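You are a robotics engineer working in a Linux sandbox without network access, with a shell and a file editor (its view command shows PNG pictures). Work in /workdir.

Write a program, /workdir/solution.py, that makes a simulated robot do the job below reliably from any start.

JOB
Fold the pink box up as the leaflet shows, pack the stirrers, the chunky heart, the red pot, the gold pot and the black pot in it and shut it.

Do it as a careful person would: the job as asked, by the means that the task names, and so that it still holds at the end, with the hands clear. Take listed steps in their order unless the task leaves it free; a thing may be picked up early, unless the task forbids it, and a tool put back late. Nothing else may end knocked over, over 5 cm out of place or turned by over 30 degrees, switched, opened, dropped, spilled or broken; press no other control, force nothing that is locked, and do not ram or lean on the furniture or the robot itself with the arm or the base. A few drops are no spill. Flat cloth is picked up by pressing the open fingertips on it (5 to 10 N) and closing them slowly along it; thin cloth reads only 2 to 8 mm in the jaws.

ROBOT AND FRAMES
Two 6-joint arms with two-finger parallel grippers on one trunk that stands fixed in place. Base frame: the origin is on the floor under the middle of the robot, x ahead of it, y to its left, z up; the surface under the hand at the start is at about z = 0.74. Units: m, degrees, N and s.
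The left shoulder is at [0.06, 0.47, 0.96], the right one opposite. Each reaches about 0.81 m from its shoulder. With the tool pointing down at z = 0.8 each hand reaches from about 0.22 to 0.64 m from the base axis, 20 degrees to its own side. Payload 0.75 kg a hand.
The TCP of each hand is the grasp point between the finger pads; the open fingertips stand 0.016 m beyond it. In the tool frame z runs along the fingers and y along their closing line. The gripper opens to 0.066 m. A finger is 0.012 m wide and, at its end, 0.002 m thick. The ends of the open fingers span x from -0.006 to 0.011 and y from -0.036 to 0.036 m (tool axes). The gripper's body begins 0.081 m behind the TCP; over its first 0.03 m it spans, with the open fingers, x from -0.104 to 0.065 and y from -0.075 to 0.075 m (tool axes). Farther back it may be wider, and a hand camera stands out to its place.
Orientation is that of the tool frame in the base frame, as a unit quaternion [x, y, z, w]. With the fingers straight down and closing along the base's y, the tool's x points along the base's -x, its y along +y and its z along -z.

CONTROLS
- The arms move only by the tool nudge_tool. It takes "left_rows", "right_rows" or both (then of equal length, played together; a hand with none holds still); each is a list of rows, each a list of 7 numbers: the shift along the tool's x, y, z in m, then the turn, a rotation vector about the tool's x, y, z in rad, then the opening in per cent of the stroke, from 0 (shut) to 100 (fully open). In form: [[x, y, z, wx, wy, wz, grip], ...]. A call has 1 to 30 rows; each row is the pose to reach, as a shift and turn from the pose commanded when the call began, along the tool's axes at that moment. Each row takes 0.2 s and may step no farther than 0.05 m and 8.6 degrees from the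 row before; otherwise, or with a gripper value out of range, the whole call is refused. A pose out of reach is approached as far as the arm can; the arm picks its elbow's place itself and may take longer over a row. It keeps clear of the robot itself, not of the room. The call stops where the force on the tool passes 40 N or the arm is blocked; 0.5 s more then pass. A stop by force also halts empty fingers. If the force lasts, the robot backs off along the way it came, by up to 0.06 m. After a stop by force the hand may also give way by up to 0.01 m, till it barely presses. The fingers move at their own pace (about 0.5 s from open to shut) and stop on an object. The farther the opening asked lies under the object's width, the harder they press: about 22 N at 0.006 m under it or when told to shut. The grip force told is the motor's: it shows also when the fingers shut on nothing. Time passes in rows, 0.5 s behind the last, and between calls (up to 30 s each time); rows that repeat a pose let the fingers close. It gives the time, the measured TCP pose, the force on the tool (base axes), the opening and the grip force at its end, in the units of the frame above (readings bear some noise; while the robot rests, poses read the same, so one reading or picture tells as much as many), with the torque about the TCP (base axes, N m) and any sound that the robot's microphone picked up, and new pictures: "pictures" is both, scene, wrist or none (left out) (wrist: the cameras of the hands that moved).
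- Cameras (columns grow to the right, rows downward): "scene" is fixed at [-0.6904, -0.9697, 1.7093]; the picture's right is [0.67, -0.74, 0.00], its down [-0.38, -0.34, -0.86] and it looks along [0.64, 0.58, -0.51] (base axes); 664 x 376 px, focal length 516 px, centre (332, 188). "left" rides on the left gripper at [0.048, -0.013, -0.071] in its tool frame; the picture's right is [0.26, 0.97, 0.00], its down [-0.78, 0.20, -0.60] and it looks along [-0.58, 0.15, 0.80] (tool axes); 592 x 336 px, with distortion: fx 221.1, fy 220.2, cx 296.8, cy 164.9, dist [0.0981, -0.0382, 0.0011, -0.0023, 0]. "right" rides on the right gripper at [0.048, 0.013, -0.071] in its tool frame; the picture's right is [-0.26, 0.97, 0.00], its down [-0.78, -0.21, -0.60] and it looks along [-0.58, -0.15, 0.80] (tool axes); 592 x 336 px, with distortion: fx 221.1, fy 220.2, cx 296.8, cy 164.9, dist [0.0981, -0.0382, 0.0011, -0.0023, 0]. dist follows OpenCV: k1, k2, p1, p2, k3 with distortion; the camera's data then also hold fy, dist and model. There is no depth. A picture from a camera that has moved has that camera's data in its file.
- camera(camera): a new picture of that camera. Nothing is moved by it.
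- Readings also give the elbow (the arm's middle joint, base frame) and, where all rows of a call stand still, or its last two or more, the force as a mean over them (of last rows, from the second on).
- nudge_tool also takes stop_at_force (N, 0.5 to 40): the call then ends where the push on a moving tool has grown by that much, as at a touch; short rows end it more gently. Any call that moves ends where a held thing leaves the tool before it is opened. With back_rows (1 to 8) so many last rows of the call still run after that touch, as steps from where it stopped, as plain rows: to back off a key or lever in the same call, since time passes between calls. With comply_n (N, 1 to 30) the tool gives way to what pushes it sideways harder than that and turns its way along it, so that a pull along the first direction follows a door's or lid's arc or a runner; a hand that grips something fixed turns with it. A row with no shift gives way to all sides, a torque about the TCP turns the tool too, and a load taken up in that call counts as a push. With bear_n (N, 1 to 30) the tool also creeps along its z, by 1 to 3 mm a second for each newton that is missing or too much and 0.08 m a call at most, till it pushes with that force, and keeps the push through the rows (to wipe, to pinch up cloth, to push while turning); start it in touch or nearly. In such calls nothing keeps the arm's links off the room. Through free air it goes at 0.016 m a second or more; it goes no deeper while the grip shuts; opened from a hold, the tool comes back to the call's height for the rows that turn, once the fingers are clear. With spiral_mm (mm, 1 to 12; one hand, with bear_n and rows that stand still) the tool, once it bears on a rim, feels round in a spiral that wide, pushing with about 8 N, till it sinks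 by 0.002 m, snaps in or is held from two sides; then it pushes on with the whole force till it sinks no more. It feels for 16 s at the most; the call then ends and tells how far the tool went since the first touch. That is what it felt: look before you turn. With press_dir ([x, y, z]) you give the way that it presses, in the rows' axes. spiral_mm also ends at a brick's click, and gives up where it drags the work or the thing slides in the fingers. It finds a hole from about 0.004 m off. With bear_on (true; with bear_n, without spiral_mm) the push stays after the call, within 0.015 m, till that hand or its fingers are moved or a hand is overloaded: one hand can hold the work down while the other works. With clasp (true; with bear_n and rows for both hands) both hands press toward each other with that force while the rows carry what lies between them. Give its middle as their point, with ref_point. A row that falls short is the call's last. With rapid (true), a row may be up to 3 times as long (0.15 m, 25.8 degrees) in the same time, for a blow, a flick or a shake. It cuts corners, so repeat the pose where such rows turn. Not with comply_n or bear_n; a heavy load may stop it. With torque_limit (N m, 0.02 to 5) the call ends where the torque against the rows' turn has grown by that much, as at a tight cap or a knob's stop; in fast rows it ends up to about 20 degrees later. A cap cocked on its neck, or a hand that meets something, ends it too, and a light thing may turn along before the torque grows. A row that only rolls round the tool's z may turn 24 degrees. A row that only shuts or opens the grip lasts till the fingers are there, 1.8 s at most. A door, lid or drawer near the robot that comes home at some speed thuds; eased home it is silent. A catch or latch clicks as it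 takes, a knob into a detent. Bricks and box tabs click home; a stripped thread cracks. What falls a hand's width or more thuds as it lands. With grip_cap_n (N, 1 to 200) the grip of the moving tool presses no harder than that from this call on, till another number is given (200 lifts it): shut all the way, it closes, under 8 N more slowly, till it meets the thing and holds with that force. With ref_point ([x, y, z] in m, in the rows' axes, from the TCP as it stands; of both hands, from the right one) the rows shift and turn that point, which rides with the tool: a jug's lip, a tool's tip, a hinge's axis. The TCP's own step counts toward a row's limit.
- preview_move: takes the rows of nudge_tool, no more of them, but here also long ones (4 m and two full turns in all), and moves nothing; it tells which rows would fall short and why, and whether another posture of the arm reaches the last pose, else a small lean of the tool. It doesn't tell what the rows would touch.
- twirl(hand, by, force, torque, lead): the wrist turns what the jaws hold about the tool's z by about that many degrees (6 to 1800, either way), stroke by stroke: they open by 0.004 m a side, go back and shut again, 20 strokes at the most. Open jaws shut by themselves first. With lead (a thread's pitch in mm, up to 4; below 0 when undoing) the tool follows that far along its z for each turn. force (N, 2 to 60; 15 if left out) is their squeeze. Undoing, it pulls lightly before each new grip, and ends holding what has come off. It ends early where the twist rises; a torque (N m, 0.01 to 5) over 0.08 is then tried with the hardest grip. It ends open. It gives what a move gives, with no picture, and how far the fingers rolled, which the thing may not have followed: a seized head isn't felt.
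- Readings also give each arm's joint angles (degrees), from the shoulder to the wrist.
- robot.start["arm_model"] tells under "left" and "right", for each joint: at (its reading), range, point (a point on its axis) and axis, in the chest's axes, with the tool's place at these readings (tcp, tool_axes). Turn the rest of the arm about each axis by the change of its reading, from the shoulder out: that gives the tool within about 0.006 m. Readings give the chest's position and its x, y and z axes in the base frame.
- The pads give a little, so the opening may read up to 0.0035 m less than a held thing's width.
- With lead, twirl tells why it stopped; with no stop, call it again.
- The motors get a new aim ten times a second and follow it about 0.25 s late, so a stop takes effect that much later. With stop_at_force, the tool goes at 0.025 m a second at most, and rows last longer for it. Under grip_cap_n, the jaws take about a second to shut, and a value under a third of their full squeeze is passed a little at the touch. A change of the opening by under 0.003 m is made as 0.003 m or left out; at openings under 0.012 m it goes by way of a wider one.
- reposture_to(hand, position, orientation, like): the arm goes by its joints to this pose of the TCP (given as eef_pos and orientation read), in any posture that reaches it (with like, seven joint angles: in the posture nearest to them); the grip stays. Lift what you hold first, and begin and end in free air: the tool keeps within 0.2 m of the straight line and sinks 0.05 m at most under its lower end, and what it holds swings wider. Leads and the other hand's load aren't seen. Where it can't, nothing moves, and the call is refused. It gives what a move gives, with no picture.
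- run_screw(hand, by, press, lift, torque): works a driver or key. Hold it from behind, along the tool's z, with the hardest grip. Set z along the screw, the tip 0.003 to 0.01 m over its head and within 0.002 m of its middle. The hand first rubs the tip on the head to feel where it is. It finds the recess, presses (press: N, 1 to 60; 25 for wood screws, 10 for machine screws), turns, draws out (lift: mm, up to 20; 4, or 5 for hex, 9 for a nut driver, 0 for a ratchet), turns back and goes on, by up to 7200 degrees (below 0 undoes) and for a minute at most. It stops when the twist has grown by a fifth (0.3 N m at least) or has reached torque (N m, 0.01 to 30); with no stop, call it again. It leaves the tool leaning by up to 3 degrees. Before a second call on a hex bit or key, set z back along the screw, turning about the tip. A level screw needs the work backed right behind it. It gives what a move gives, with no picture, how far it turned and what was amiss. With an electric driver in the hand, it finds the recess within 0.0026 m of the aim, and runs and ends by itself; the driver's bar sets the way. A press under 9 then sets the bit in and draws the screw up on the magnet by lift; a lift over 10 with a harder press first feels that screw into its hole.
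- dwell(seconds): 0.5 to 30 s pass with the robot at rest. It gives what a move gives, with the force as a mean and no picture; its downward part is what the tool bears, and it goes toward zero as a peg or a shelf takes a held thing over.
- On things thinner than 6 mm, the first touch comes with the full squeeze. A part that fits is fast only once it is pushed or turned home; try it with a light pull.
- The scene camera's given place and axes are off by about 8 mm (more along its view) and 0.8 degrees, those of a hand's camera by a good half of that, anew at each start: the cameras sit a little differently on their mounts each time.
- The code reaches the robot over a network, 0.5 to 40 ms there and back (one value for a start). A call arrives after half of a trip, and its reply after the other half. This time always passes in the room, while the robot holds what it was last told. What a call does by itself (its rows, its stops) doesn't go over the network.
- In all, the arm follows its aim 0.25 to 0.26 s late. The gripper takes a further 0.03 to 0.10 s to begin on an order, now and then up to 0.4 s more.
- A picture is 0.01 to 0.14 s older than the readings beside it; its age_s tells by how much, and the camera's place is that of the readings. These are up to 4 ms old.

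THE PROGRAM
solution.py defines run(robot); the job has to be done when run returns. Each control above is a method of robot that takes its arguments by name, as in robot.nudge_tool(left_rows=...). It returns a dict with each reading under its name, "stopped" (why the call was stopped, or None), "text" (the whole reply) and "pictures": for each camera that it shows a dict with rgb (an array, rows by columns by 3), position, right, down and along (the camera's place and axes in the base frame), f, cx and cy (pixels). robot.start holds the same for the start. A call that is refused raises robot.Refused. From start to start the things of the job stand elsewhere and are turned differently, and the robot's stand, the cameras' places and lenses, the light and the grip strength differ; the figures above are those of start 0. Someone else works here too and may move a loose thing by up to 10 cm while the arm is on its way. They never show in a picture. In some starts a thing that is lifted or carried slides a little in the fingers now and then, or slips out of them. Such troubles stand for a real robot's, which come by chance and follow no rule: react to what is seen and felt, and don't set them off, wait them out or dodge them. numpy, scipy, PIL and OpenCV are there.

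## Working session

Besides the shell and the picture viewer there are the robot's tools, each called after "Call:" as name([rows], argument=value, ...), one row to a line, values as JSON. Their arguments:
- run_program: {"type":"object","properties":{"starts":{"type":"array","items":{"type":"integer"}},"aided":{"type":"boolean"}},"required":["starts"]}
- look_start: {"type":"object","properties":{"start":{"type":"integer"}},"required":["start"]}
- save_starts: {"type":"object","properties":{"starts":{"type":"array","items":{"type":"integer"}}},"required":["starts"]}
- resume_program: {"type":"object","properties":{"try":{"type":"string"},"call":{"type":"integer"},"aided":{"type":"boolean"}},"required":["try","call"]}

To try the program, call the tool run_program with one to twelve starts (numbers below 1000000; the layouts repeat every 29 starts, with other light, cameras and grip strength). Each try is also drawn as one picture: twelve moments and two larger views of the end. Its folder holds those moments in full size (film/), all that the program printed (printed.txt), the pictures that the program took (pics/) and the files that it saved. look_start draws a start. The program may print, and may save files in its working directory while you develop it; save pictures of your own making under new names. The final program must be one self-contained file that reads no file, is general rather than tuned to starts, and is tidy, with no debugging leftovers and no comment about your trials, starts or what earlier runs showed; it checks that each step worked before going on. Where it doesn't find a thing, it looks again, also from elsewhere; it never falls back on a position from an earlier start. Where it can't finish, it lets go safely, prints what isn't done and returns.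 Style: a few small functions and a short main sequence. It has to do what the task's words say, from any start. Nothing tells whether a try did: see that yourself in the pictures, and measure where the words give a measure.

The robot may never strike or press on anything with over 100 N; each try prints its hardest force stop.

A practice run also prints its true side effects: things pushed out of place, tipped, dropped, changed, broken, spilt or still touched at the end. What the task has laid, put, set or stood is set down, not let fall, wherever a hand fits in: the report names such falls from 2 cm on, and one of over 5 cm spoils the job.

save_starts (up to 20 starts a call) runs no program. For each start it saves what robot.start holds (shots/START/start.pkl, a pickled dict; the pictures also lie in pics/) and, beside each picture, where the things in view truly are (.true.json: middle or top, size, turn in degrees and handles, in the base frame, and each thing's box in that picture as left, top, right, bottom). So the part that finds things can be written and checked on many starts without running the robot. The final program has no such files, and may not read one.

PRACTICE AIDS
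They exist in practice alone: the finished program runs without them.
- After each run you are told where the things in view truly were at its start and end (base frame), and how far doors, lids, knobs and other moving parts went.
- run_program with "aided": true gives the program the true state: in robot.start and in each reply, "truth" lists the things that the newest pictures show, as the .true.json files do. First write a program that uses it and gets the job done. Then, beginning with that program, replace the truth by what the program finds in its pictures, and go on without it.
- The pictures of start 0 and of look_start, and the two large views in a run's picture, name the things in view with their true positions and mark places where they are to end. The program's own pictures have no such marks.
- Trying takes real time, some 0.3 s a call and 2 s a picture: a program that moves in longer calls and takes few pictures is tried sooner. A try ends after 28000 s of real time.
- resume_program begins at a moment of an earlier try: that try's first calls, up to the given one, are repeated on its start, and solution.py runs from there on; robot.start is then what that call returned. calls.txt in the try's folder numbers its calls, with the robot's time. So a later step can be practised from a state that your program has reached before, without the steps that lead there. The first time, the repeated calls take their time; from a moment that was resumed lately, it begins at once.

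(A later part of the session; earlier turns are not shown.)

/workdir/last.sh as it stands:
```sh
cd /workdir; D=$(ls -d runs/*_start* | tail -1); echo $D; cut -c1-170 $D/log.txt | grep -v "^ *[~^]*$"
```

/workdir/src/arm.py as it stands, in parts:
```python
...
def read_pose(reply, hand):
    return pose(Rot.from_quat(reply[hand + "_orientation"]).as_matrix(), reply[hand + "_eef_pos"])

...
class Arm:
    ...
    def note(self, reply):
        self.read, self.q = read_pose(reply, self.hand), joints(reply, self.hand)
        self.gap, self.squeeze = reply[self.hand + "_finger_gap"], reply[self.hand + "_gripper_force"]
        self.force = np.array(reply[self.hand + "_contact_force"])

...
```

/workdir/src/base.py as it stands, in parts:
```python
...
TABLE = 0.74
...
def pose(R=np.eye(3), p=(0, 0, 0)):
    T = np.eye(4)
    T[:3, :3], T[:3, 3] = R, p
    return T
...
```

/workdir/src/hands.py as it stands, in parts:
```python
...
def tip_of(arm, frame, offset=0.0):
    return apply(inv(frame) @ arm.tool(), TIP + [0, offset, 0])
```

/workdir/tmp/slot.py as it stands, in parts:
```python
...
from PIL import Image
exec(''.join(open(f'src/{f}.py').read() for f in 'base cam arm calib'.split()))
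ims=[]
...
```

Call:
resume_program(try="046_start20", call=317, aided=true)

```text
start 20: the program ran to its end; ended at 886 s after 166 calls; force stops 3, the hardest at 44 N; side effects: none; picture: runs/049_start20/film.png
truly, at the start (base frame, m): pink box middle [0.382, -0.135, 0.741], turned 173.0 degrees; stirrers middle [0.476, 0.175, 0.748], turned -93.0 degrees; pink box inside top [0.382, -0.137, 0.743], turned 173.0 degrees; chunky heart middle [0.579, 0.203, 0.749], turned -89.0 degrees; red pot middle [0.386, 0.18, 0.755], turned -136.0 degrees; gold pot middle [0.303, 0.199, 0.755], turned -81.0 degrees; black pot middle [0.461, 0.333, 0.755], turned 150.0 degrees; pink box right front ear middle [0.276, -0.008, 0.741], turned to -0.0 degrees (shut 90.0, open 0.0); pink box right side middle [0.261, -0.12, 0.741], turned to 0.0 degrees (shut 90.0, open 0.0); pink box front wall middle [0.397, -0.024, 0.741], turned to -0.0 degrees (shut 90.0, open 0.0); pink box wall top middle [0.4, 0.005, 0.741], turned to -0.0 degrees (shut 90.0, open 0.0); pink box inner wall middle [0.404, 0.033, 0.741], turned to -0.0 degrees (shut 90.0, open 0.0); pink box right back ear middle [0.247, -0.23, 0.741], turned to 0.0 degrees (shut 90.0, open 0.0); pink box back wall middle [0.368, -0.246, 0.741], turned to -0.0 degrees (shut 90.0, open 0.0); pink box left front ear middle [0.518, -0.039, 0.741], turned to -0.0 degrees (shut 90.0, open 0.0); pink box left side middle [0.504, -0.15, 0.741], turned to 0.0 degrees (shut 90.0, open 0.0)
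truly, at the end (base frame, m): pink box middle [0.483, -0.001, 0.742], turned 177.0 degrees; stirrers middle [0.476, 0.175, 0.748], turned -93.0 degrees; pink box inside top [0.483, -0.003, 0.743], turned 177.0 degrees; chunky heart middle [0.579, 0.203, 0.749], turned -89.0 degrees; red pot middle [0.386, 0.18, 0.755], turned -136.0 degrees; gold pot middle [0.303, 0.199, 0.755], turned -81.0 degrees; black pot middle [0.461, 0.333, 0.755], turned 150.0 degrees; pink box lid flap middle [0.464, -0.318, 0.755], turned to 38.5 degrees (shut 90.0, open 0.0); pink box lid middle [0.47, -0.22, 0.741], turned to 0.0 degrees (shut 90.0, open 0.0); pink box right lid wing middle [0.379, -0.218, 0.761], turned to 93.7 degrees (shut 90.0, open 0.0); pink box left lid wing middle [0.567, -0.229, 0.761], turned to 74.5 degrees (shut 90.0, open 0.0); pink box back wall middle [0.476, -0.113, 0.742], turned to -0.0 degrees (shut 90.0, open 0.0); pink box right back ear middle [0.41, -0.082, 0.767], turned to 86.3 degrees (shut 90.0, open 0.0); pink box left back ear middle [0.546, -0.09, 0.767], turned to 86.3 degrees (shut 90.0, open 0.0); pink box wall top middle [0.488, 0.082, 0.792], turned to 92.4 degrees (shut 90.0, open 0.0); pink box front wall middle [0.488, 0.085, 0.767], turned to 89.5 degrees (shut 90.0, open 0.0)
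truly, parts that move: pink box right front ear turns from 90 (shut) to 0 (open) degrees: -0 at the start, -0 to 89.6 on the way, 89.6 at the end; pink box right side turns from 90 (shut) to 0 (open) degrees: 0 at the start, 0 to 89.8 on the way, 89.5 at the end; pink box front wall turns from 90 (shut) to 0 (open) degrees: -0 at the start, -0 to 89.5 on the way, 89.5 at the end; pink box wall top turns from 90 (shut) to 0 (open) degrees: -0 at the start, -0 to 92.9 on the way, 92.4 at the end; pink box inner wall turns from 90 (shut) to 0 (open) degrees: -0 at the start, -0 to 86.5 on the way, 86.5 at the end; pink box right back ear turns from 90 (shut) to 0 (open) degrees: 0 at the start, 0 to 86.8 on the way, 86.3 at the end; pink box back wall turns from 90 (shut) to 0 (open) degrees: -0 at the start, -0.6 to 0.1 on the way, -0 at the end; pink box left front ear turns from 90 (shut) to 0 (open) degrees: -0 at the start, -0 to 89.6 on the way, 89.6 at the end
Traceback (most recent call last):
  File "solution.py", line 747, in run
    experiment(rig, **state)
    ~~~~~~~~~~^^^^^^^^^^^^^^
  File "solution.py", line 774, in experiment
    box=flap(rig,box,'lid flap',50,110)
  File "solution.py", line 763, in flap
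    raise Trouble(name)
<run_path>.Trouble: lid flap
```

```bash
cd /workdir; ./last.sh
```

```text
runs/049_start20
[320] == left lid wing (370 -90 178 t0) 
[332] == left lid wing (366 -90 178 t0) LLW=11
[343] held 44 B[-21.3  33.2] A[11.9  3.7] gap 0.0444 3.3 F 30 (365 -89 177 t0) LLW=62
[347] == left lid wing (364 -89 177 t0) LLW=34
[352] closed 0.0266 B[-7.8  2.9] A[16.2  3. ] gap 0.024 1.4 F 18 (363 -88 177 t0) LLW=71
STOP 353 stopped in row 28 (right hand): the held thing left the tool; the commanded pose is now the measured one
[353] top 0.0086 B[16.4  8.9] A[19.5  5.6] gap 0.0045 2.7 F 2 (360 -88 176 t0) LLW=136
[354] held B[14.7 10.1] A[17.6  7. ] gap 0.0042 2.3 F 1 (360 -88 176 t0) LLW=130
[359] == left lid wing (356 -86 175 t0) LLW=75
[367]  (385 -79 179 t0) LLW=75
[369] == right lid wing (385 -79 179 t0) LLW=75
[380] held 44 B[-20.7  34.5] A[12.4  4.1] gap 0.045 3.7 F 26 (392 -75 179 t0) LLW=75 RLW=52
STOP 381 stopped in row 1 (right hand): the force on the tool passed its limit at 44 N (the readings are from after the stop); the commanded pose is now the me
[384] == right lid wing (397 -74 179 t0) LLW=75 RLW=27
[395] held 44 B[-11.2  29.1] A[15.6  4.6] gap 0.0363 4.8 F 27 (398 -73 179 t0) LLW=75 RLW=91
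STOP 396 stopped in row 1 (right hand): the force on the tool passed its limit at 43 N (the readings are from after the stop); the commanded pose is now the me
[399] == right lid wing (402 -71 179 t0) LLW=75 RLW=52
[404] closed 0.0293 B[-5.7  2.4] A[21.   2.8] gap 0.0267 0.1 F 20 (400 -71 179 t0) LLW=75 RLW=81
STOP 405 stopped in row 28 (right hand): the force on the tool passed its limit at 40 N (the readings are from after the stop); the commanded pose is now the m
[405] top 0.0098 B[20.9 10.2] A[27.   4.1] gap 0.0087 18.5 F 10 (406 -69 179 t1) LLW=75 RLW=157
[406] held B[20.7 10.4] A[26.9  4.2] gap 0.0087 17.4 F 6 (406 -69 179 t1) LLW=75 RLW=157
[411] == right lid wing (410 -69 179 t0) LLW=75 RLW=94
SNAP wings 411
[413] == lid flap (410 -69 179 t0) LLW=75 RLW=94
[423] == lid flap (421 -54 178 t0) LLW=75 RLW=94
[433] == lid flap (434 -42 177 t0) LLW=75 RLW=94
[443] == lid flap (441 -30 178 t0) LLW=75 RLW=94
[455] == lid flap (455 -23 177 t0) LLW=74 LF=7 RLW=94
[466] held 44 B[-16.6  30.9] A[13.9  4.3] gap 0.0405 3.1 F 27 (469 -15 176 t0) LLW=74 LF=50 RLW=94
[470] == lid flap (472 -11 176 t0) LLW=74 LF=25 RLW=94
[481] held 44 B[-14.   27.6] A[12.8  4.4] gap 0.0354 6.6 F 27 (482 -4 177 t0) LLW=74 LF=69 RLW=94
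Traceback (most recent call last):
  File "solution.py", line 747, in run
    experiment(rig, **state)
  File "solution.py", line 774, in experiment
    box=flap(rig,box,'lid flap',50,110)
  File "solution.py", line 763, in flap
    raise Trouble(name)
<run_path>.Trouble: lid flap
real 111 cpu 2
```

```bash
cd /workdir; cat > tmp/h.py <<'E'
import pickle,sys
exec(''.join(open(f'src/{f}.py').read() for f in 'base cam arm calib hands fold devrun'.split()))
import __main__,types
run_,state,a,b=sys.argv[1],sys.argv[2],int(sys.argv[3]),int(sys.argv[4])
class U(pickle.Unpickler):
    def find_class(s,m,n): return globals()[n] if n in('Rig','Arm','View') else super().find_class(m,n)
n,rig,_,T,st=U(open(f'runs/{state}.pkl','rb')).load()
H=pickle.load(open(f'runs/{run_}/hist.pkl','rb'))
arm=rig.left if 'left' in sys.argv else rig.right
for n,name,r in H:
    if a<=n<=b and arm.hand+'_eef_pos' in r:
        arm.note(r); t={x['name'].replace('pink box ',''):x for x in r.get('truth',[])}
        bx=t.get('pink box',{})
        g=arm.gap/2
        print(n,name[:5],(tip_of(arm,pose(p=[0,0,TABLE]),g)*1e3).round(1),(tip_of(arm,pose(p=[0,0,TABLE]),-g)*1e3).round(1),arm.gap,arm.squeeze,arm.force,bx.get('centre',[0,0])[:2],[(k,v['now']) for k,v in t.items() if k in sys.argv])
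E
python3 tmp/h.py 049_start20 046_start20/state_home 412 432 "lid flap"; python3 tmp/h.py 049_start20 046_start20/state_home 369 383 "right lid wing"
```

```text
412 nudge [ 406.  -360.4   99.5] [ 404.9 -426.4   98.9] 0.066 0.2 [-7.8 -1.7  1.4] [0.41, -0.069] [('lid flap', 0.5)]
414 nudge [ 408.5 -359.    20.5] [ 407.6 -421.9   17.2] 0.063 0.1 [1.5 1.1 2.3] [0.41, -0.069] [('lid flap', 0.5)]
415 nudge [ 406.3 -359.2    6.2] [ 405.2 -422.2    3.1] 0.063 0.0 [1.9 0.8 3.8] [0.41, -0.069] [('lid flap', 0.5)]
416 nudge [ 396.6 -360.9    3. ] [ 395.4 -423.8    0.1] 0.063 0.2 [3.3 0.6 0. ] [0.41, -0.069] [('lid flap', 0.5)]
417 nudge [ 397.4 -361.     3.3] [ 396.6 -411.9    1.1] 0.051 0.0 [-8.2 -3.   3.5] [0.41, -0.07] [('lid flap', 0.5)]
418 nudge [ 398.4 -366.8    3. ] [ 397.8 -404.5    1.3] 0.0378 2.1 [-6.3 -2.5  5.1] [0.412, -0.066] [('lid flap', 1.0)]
419 nudge [ 403.1 -361.9    3.6] [ 402.1 -395.4   10.4] 0.0342 0.0 [-6.1 -4.7  9.4] [0.42, -0.06] [('lid flap', -0.3)]
420 nudge [ 407.3 -358.9   15.8] [ 406.5 -410.1   26.2] 0.0522 0.0 [ 7.   3.7 -6.6] [0.421, -0.054] [('lid flap', 0.1)]
421 nudge [ 407.3 -359.5   82.6] [ 406.2 -411.7   82.2] 0.0522 0.1 [ 8.7  3.3 -4.1] [0.421, -0.054] [('lid flap', 0.1)]
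422 nudge [ 407.6 -358.6  100.6] [ 406.3 -424.6   99.9] 0.066 0.1 [-0.3  0.6 -6.4] [0.421, -0.054] [('lid flap', 0.1)]
424 nudge [ 413.5 -343.8   23.7] [ 411.6 -406.7   20. ] 0.063 0.1 [ 1.8 -0.3  3.5] [0.421, -0.054] [('lid flap', 0.1)]
425 nudge [ 409.6 -344.3    6.7] [ 407.7 -407.2    3.4] 0.063 0.1 [-0.1 -0.8  3.2] [0.421, -0.054] [('lid flap', 0.1)]
426 nudge [ 400.1 -346.     3.5] [ 398.5 -408.9    0.9] 0.063 0.1 [3.5 0.6 0.1] [0.421, -0.054] [('lid flap', 0.1)]
427 nudge [ 402.6 -346.6    3.2] [ 400.8 -398.1    0.9] 0.0516 0.0 [-6.4 -2.6  5.7] [0.422, -0.054] [('lid flap', 0.1)]
428 nudge [ 404.2 -351.3    3.2] [ 402.9 -390.2    1.6] 0.039 1.5 [-3.7 -1.6  4.5] [0.423, -0.052] [('lid flap', 0.5)]
429 nudge [ 408.7 -348.     3.5] [ 407.3 -377.6    9.5] 0.0303 0.2 [-2.9 -3.6 10.1] [0.431, -0.047] [('lid flap', 0.1)]
430 nudge [ 413.5 -343.4   14. ] [ 411.6 -390.7   23.6] 0.0483 0.1 [ 6.   4.6 -6.8] [0.434, -0.042] [('lid flap', 0.1)]
431 nudge [ 413.6 -344.    82.1] [ 411.7 -392.2   81.9] 0.0483 0.0 [ 8.1  3.2 -4.5] [0.434, -0.042] [('lid flap', 0.1)]
432 nudge [ 409.6 -345.6   98. ] [ 407.3 -411.6   97.4] 0.066 0.0 [-0.5  0.1 -5.6] [0.434, -0.042] [('lid flap', 0.1)]
370 nudge [ 237.7 -296.3   14.4] [ 299.5 -297.    17.5] 0.0618 0.0 [2.2 0.  3.8] [0.385, -0.079] [('right lid wing', 0.2)]
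371 nudge [ 234.4 -298.9    0.6] [ 296.1 -299.9    3.2] 0.0618 0.0 [ 0.  -0.8  3.6] [0.385, -0.079] [('right lid wing', 0.2)]
372 nudge [ 234.1 -299.     0.1] [ 296.2 -300.1    2.8] 0.0621 1.8 [ 4.8  1.2 14.9] [0.385, -0.079] [('right lid wing', 0.2)]
373 nudge [ 243.5 -298.9    0.8] [ 294.8 -299.6    2.6] 0.0513 1.6 [-9.4 -3.  21.6] [0.383, -0.079] [('right lid wing', 0.4)]
374 nudge [ 243.7 -298.8    1.1] [ 295.  -299.5    2.6] 0.0513 9.1 [-9.3 -3.2 21.4] [0.383, -0.079] [('right lid wing', 0.9)]
375 nudge [ 245.6 -298.7   13.2] [ 294.9 -299.4    2.8] 0.0504 6.3 [-14.4  -5.8  25.1] [0.383, -0.078] [('right lid wing', 17.4)]
376 nudge [ 250.7 -297.8   19.4] [ 297.4 -298.2    2.9] 0.0495 8.5 [-16.1  -7.   25.6] [0.385, -0.077] [('right lid wing', 26.5)]
377 nudge [ 255.6 -297.2   25.5] [ 299.1 -297.6    3.3] 0.0489 5.7 [-15.8  -5.6  26.1] [0.387, -0.076] [('right lid wing', 35.7)]
378 nudge [ 261.3 -295.8   30.2] [ 299.  -296.1    3.9] 0.0459 6.6 [-12.   -4.3  19.7] [0.389, -0.076] [('right lid wing', 43.1)]
379 nudge [ 267.4 -295.3   34.4] [ 300.6 -295.6    4.1] 0.045 4.2 [-14.8  -5.3  24.7] [0.391, -0.075] [('right lid wing', 51.4)]
380 dwell [ 268.1 -295.2   34.5] [ 301.2 -295.4    4.1] 0.045 3.7 [-12.4  -2.9  22.9] [0.392, -0.075] [('right lid wing', 51.6)]
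381 nudge [ 260.5 -294.1   46.3] [ 304.6 -294.4    5.1] 0.0603 0.1 [-5.7 -1.7  3.2] [0.396, -0.074] [('right lid wing', 26.9)]
382 nudge [ 238.3 -294.    74.8] [ 301.  -294.9   75.3] 0.0627 0.2 [ 6.7  3.4 -4.1] [0.397, -0.074] [('right lid wing', 26.9)]
383 nudge [ 234.7 -294.9   93.8] [ 300.4 -296.    94.4] 0.0657 0.2 [ 0.2 -0.9 -6.5] [0.397, -0.074] [('right lid wing', 26.9)]
```

```bash
cd /workdir && ls && wc -l src/*.py
```

```text
__pycache__
base_torque.py
build.sh
clear.py
dev.py
fit0.py
fit1.py
fit2.py
fit3.py
fit4.py
fit5.py
fit6.py
fit7.py
hist.py
last.sh
mont.py
pics
runs
shots
solution.py
src
start0
tmp
  202 src/arm.py
   70 src/base.py
  193 src/calib.py
   25 src/cam.py
   13 src/common.py
   85 src/devrun.py
   37 src/e1.py
   34 src/e10.py
   18 src/e11.py
   15 src/e12.py
   35 src/e13.py
   39 src/e14.py
   19 src/e15.py
   27 src/e16.py
   18 src/e17.py
    5 src/e18.py
   16 src/e19.py
   28 src/e2.py
   24 src/e20.py
   19 src/e21.py
   12 src/e22.py
    7 src/e3.py
   29 src/e4.py
   18 src/e5.py
   21 src/e6.py
   22 src/e7.py
   23 src/e8.py
   14 src/e9.py
  158 src/fold.py
   19 src/hands.py
 1245 total
```

```bash
cd /workdir && cat src/base.py src/cam.py src/arm.py
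```

```text
import time, pickle
import cv2
import numpy as np
from scipy import ndimage
from scipy.spatial.transform import Rotation as Rot

HANDS = ("left", "right")
SIGN = {"left": -1.0, "right": 1.0}
TABLE = 0.74
UPPER, FORE, HAND = np.hypot(0.0594, 0.3), 0.3, 0.2
UPPER_LEAN = np.arctan2(0.0594, 0.3)
TOOL0 = np.array([[0, 0, 1.0], [0, 1, 0], [-1, 0, 0]])
LIMITS = np.radians([[-175, 175], [-104, 70], [2, 178], [-168, 168], [-105, 126], [-168, 168]])

def rx(a):
    c, s = np.cos(a), np.sin(a)
    return np.array([[1, 0, 0], [0, c, -s], [0, s, c]])
def ry(a):
    c, s = np.cos(a), np.sin(a)
    return np.array([[c, 0, s], [0, 1, 0], [-s, 0, c]])
def rz(a):
    c, s = np.cos(a), np.sin(a)
    return np.array([[c, -s, 0], [s, c, 0], [0, 0, 1]])
def unit(v):
    v = np.asarray(v, float)
    return v / np.linalg.norm(v)
def pose(R=np.eye(3), p=(0, 0, 0)):
    T = np.eye(4)
    T[:3, :3], T[:3, 3] = R, p
    return T
def inv(T):
    return pose(T[:3, :3].T, -T[:3, :3].T @ T[:3, 3])
def apply(T, pts):
    return np.asarray(pts, float) @ T[:3, :3].T + T[:3, 3]
def rotvec(R):
    return Rot.from_matrix(R).as_rotvec()
def rotmat(v):
    return cv2.Rodrigues(np.asarray(v, float))[0]
def shoulder(hand):
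    return np.array([0.06, -0.47 * SIGN[hand], 0.96])

def fk(hand, q):
    s = SIGN[hand]
    R = rz(s * q[0])
    elbow = shoulder(hand) + R @ ry(q[1] + UPPER_LEAN)[:, 2] * UPPER
    R = R @ ry(q[1] + q[2] - np.pi / 2)
    wrist = elbow + R[:, 0] * FORE
    R = R @ rx(s * q[3]) @ ry(q[4]) @ rx(s * q[5])
    return pose(R @ TOOL0, wrist + R[:, 0] * HAND)

def ik(hand, T, near=None):
    s = SIGN[hand]
    w = T[:3, 3] - HAND * T[:3, 2] - shoulder(hand)
    d = np.linalg.norm(w)
    if d > UPPER + FORE - 1e-4:
        return None
    yaw = np.arctan2(w[1], w[0])
    line = np.arctan2(np.hypot(w[0], w[1]), w[2])
    q2 = line - np.arccos((UPPER**2 + d * d - FORE**2) / (2 * UPPER * d)) - UPPER_LEAN
    fore = line + np.arccos((FORE**2 + d * d - UPPER**2) / (2 * FORE * d))
    M = (rz(yaw) @ ry(fore - np.pi / 2)).T @ T[:3, :3] @ TOOL0.T
    q4, q5, q6 = np.arctan2(M[1, 0], -M[2, 0]), np.arccos(np.clip(M[0, 0], -1, 1)), np.arctan2(M[0, 1], M[0, 2])
    return np.array([s * yaw, q2, fore - q2, s * q4, q5, s * q6])

def joints(reply, hand):
    return np.radians(np.delete(reply[hand + "_joint angles"], 2))

def down(yaw=0.0, pitch=0.0, roll=0.0):
    """tool down, tool -x toward azimuth yaw; pitch tilts the fingers toward that azimuth"""
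    return rz(np.radians(yaw)) @ ry(-np.radians(pitch)) @ rx(np.radians(roll)) @ np.diag([-1.0, 1, -1])

def cam_pose(pic):
    R = np.column_stack([pic["right"], pic["down"], pic["along"]])
    u, _, vt = np.linalg.svd(R)
    return pose(u @ vt, pic["position"])

def project(pic, pts):
    """Pixels of points given in the camera's frame."""
    z = np.maximum(pts[..., 2], 1e-4)
    x, y = pts[..., 0] / z, pts[..., 1] / z
    if "dist" in pic:
        k1, k2, p1, p2, k3 = pic["dist"]
        r2 = np.minimum(x * x + y * y, 2.6)
        k = 1 + r2 * (k1 + r2 * (k2 + r2 * k3))
        x, y = x * k + 2 * p1 * x * y + p2 * (r2 + 2 * x * x), y * k + p1 * (r2 + 2 * y * y) + 2 * p2 * x * y
    return np.stack([pic["f"] * x + pic["cx"], pic.get("fy", pic["f"]) * y + pic["cy"]], -1)

def top_view(pic, T, xs, ys, z=0.0):
    """The picture resampled on the plane z of the frame in which the camera has the pose T."""
    X, Y = np.meshgrid(xs, ys)
    pts = apply(inv(T), np.stack([X, Y, np.full_like(X, z)], -1))
    uv = project(pic, pts).astype(np.float32)
    h, w = pic["rgb"].shape[:2]
    ok = (pts[..., 2] > 0.02) & (uv[..., 0] > 1) & (uv[..., 0] < w - 2) & (uv[..., 1] > 1) & (uv[..., 1] < h - 2)
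    return cv2.remap(pic["rgb"], uv[..., 0], uv[..., 1], cv2.INTER_LINEAR), ok

# ---------------------------------------------------------------- arms
STROKE = 0.066
TIP = np.array([0.004, 0.0, 0.016])
COMPLIANCE = np.array([0.007, 0.0038, 0.0044, 0.025, 0.027, 0.05])
FRICTION = np.radians([0.27, 0.53, 0.46, 0.15, 0.15, 0.3])

class Trouble(Exception):
    """A step that cannot be carried out."""

def twist(x):
    return pose(rotmat(x[:3]), x[3:6])

def blend(A, B, t):
    return pose(A[:3, :3] @ rotmat(t * rotvec(A[:3, :3].T @ B[:3, :3])), A[:3, 3] + t * (B[:3, 3] - A[:3, 3]))

def apart(A, B):
    return np.linalg.norm(A[:3, 3] - B[:3, 3]), np.linalg.norm(rotvec(A[:3, :3].T @ B[:3, :3]))

def subdivide(ways, step, turn):
    """Marks (leg, fraction) that cut lists of poses into steps of at most the given length and turn."""
    marks = []
    for i, legs in enumerate(zip(*[zip(way, way[1:]) for way in ways])):
        n = int(max(max(d / step, a / turn) for d, a in (apart(*leg) for leg in legs))) + 1
        marks += [(i, (k + 1) / n) for k in range(n)]
    return marks

def read_pose(reply, hand):
    return pose(Rot.from_quat(reply[hand + "_orientation"]).as_matrix(), reply[hand + "_eef_pos"])

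def leverage(hand, q):
    """How far the weight of the arm acts from the shoulder, the elbow and the wrist."""
    fore = np.sin(q[1] + q[2])
    wrist = fore * np.cos(q[4]) + np.cos(q[1] + q[2]) * np.sin(q[4]) * np.cos(q[3])
    return np.array([0, 0.5 * np.sin(q[1] + UPPER_LEAN) + 0.5 * fore - 0.8, fore - 0.9, 0, wrist, 0])

def droop(q):
    """How far the soft joints hang below their command."""
    fore, back = np.sin(q[1] + q[2]), np.cos(q[1] + q[2])
    hand = fore * np.cos(q[4]) + back * np.sin(q[4]) * np.cos(q[3])
    return np.radians([0, 0.78 * np.sin(q[1] + UPPER_LEAN) + 0.62 * fore + 0.18 * hand, 0.69 * fore,
                       -0.7 * fore * np.sin(q[4]) * np.sin(q[3]), 0.33 * (fore * np.cos(q[3]) * np.cos(q[4]) + back * np.sin(q[4])), 0])

def give(hand, q, force):
    """How far the command has to lead the joints for the fingertips to push with a force."""
    if not force.any():
        return 0.0
    tip = apply(fk(hand, q), TIP)
    return COMPLIANCE * [(apply(fk(hand, q + 1e-6 * e), TIP) - tip) @ force * 1e6 for e in np.eye(6)]

def true_joints(hand, q, error):
    return q + error[:6] + np.array([0, error[6], error[7], 0, error[8], 0]) * leverage(hand, q)

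class Arm:
    """One arm: its calibration, its last command and its last reading."""

    def __init__(self, hand, start):
        self.hand = hand
        self.error = np.zeros(15)
        self.mount = inv(read_pose(start, hand)) @ cam_pose(start["pictures"][hand])
        self.grip, self.bias, self.push = STROKE, np.zeros(6), np.zeros(3)
        self.note(start)
        self.restart()

    def note(self, reply):
        self.read, self.q = read_pose(reply, self.hand), joints(reply, self.hand)
        self.gap, self.squeeze = reply[self.hand + "_finger_gap"], reply[self.hand + "_gripper_force"]
        self.force = np.array(reply[self.hand + "_contact_force"])

    def restart(self):
        """The command has been set to the measured pose."""
        self.cmd, self.aim, self.aim_q, self.lead = self.read, self.tool(), self.q, np.zeros(6)

    def correction(self, q, error=None):
        return fk(self.hand, true_joints(self.hand, q, self.error if error is None else error)) @ inv(fk(self.hand, q))

    def tool(self):
        return self.correction(self.q) @ self.read

    def motors(self, T):
        q = ik(self.hand, T)
        if q is not None:
            q = q - (true_joints(self.hand, q - self.error[:6], self.error) - q + self.error[:6])
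        return q

    def reaches(self, T, margin=0.04):
        q = self.motors(T)
        return q is not None and bool(np.all(q > LIMITS[:, 0] + margin) and np.all(q < LIMITS[:, 1] - margin)) and q[2] > 0.3 and q[4] > 0.12

    def commands(self, path, push=None):
        """Commanded poses for a path of true poses, leading each joint by its friction and load."""
        out, before = [], self.push
        self.push = before if push is None else np.array(push, float)
        for i, T in enumerate(path):
            q = self.motors(T)
            if not self.reaches(T, 0.0):
                raise Trouble(f"the {self.hand} arm does not reach {T[:3, 3].round(3)}")
            self.lead = np.clip(self.lead + (q - self.aim_q) / np.radians(0.15), -1, 1)
            self.aim, self.aim_q = T, q
            force = before + (self.push - before) * (i + 1) / len(path)
            out.append(fk(self.hand, q + self.lead * FRICTION - droop(q) - self.bias + give(self.hand, q, force)))
        return out

class Rig:
    """The robot with both arms."""

    def __init__(self, robot):
        self.robot = robot
        self.reply = robot.start
        self.left, self.right = self.arms = [Arm(hand, robot.start) for hand in HANDS]

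    def call(self, name, **args):
        self.reply = getattr(self.robot, name)(**args)
        for arm in self.arms:
            if arm.hand + "_eef_pos" in self.reply:
                arm.note(self.reply)
        return self.reply

    def send(self, plans, **options):
        """Plays equally long lists of (commanded pose, opening), one per arm; tells whether they ran to their end."""
        ways = {arm: [arm.cmd] + [T for T, _ in plan] for arm, plan in plans.items()}
        marks = subdivide(ways.values(), 0.048, 0.145)
        plans = {arm: [(blend(ways[arm][i], plan[i][0], t), plan[i][1]) for i, t in marks] for arm, plan in plans.items()}
        count = len(marks)
        for first in range(0, count, 30):
            args = {}
            for arm, plan in plans.items():
                part = plan[first:first + 30]
                steps = [(inv(arm.cmd) @ T, gap) for T, gap in part]
                args[arm.hand + "_rows"] = [[*map(float, D[:3, 3]), *map(float, rotvec(D[:3, :3])), float(np.clip(100 * gap / STROKE, 0, 100))] for D, gap in steps]
                arm.cmd, arm.grip = part[-1]
            reply = self.call("nudge_tool", **args, **options)
            if reply["stopped"] or "out of reach" in reply["text"]:
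                for arm in plans:
                    arm.restart()
                return False
        return True

    def move(self, paths, speed=0.03, gaps={}, pushes={}, **options):
        """Leads the arms through their lists of true poses, at most `speed` metres a row.

        An arm's opening is one value or one for each pose; its push grows evenly to the given force."""
        legs = max(len(p) for p in paths.values())
        ways = {arm: [arm.aim] + list(p) + list(p[-1:]) * (legs - len(p)) for arm, p in paths.items()}
        marks = subdivide(ways.values(), min(speed, 0.034), min(0.115, 8 * speed))
        plans = {}
        for arm, w in ways.items():
            gap = gaps.get(arm, arm.grip)
            openings = np.interp([i + t for i, t in marks], range(legs + 1), [arm.grip, *gap] if np.ndim(gap) else [gap] * (legs + 1))
            plans[arm] = list(zip(arm.commands([blend(w[i], w[i + 1], t) for i, t in marks], pushes.get(arm)), openings))
        return self.send(plans, **options)

    def go(self, arm, *poses, gap=None, push=None, **options):
        return self.move({arm: poses}, gaps={} if gap is None else {arm: gap}, pushes={arm: push}, **options)

    def swing(self, arm, T, **options):
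        """Goes to a pose in free air, with the wrist rolling the way that its stop allows."""
        roll = arm.motors(T)[5] - arm.aim_q[5]
        start = arm.aim @ pose(rz(SIGN[arm.hand] * roll))
        return self.go(arm, *[blend(start, T, t) @ pose(rz(SIGN[arm.hand] * roll * (t - 1))) for t in np.linspace(0, 1, 7)[1:]], **options)

    def press(self, arm, force):
        return self.go(arm, arm.aim, arm.aim, push=force)

    def settle(self, *arms):
        """In free air: learns how far the joints rest from their aim and takes that out."""
        for arm in arms:
            miss = arm.q - arm.aim_q
            arm.bias = np.clip(arm.bias + 0.8 * miss, -0.02, 0.02)
            arm.lead = np.clip(arm.lead - miss / np.radians(0.1), -1, 1)
        self.move({arm: [arm.aim] for arm in arms})

    def jump(self, arm, T):
        """Goes to a pose in free air by the joints, which also makes the command known exactly."""
        q = arm.motors(T)
        arm.cmd = fk(arm.hand, q - droop(q))
        self.call("reposture_to", hand=arm.hand, position=arm.cmd[:3, 3].tolist(), orientation=Rot.from_matrix(arm.cmd[:3, :3]).as_quat().tolist(), like=np.degrees(np.insert(q, 2, 0)).tolist())
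        arm.aim, arm.aim_q, arm.lead = T, q, np.zeros(6)

    def look(self, source):
        """A picture with the pose of its camera as the motors tell it."""
        pic = self.call("camera", camera=getattr(source, "hand", source))["pictures"][getattr(source, "hand", source)]
        return View(pic, source if isinstance(source, Arm) else None)

class View:
    def __init__(self, pic, arm):
        self.pic, self.arm, self.told = pic, arm, cam_pose(pic)
        self.q = None if arm is None else arm.q
        self.gap = None if arm is None else arm.gap
        rgb = pic["rgb"].astype(np.float32)
        self.red, self.value = rgb[..., 0] - rgb[..., 1], rgb.max(2)

    def camera(self, error=None):
        if self.arm is None:
            return self.told @ twist(SCENE_ERROR if error is None else error)
        error = self.arm.error if error is None else error
        return self.arm.correction(self.q, error) @ self.told @ twist(error[9:])

    def pixels(self, T, pts):
        return project(self.pic, apply(inv(T), pts))

SCENE_ERROR = np.zeros(6)
```

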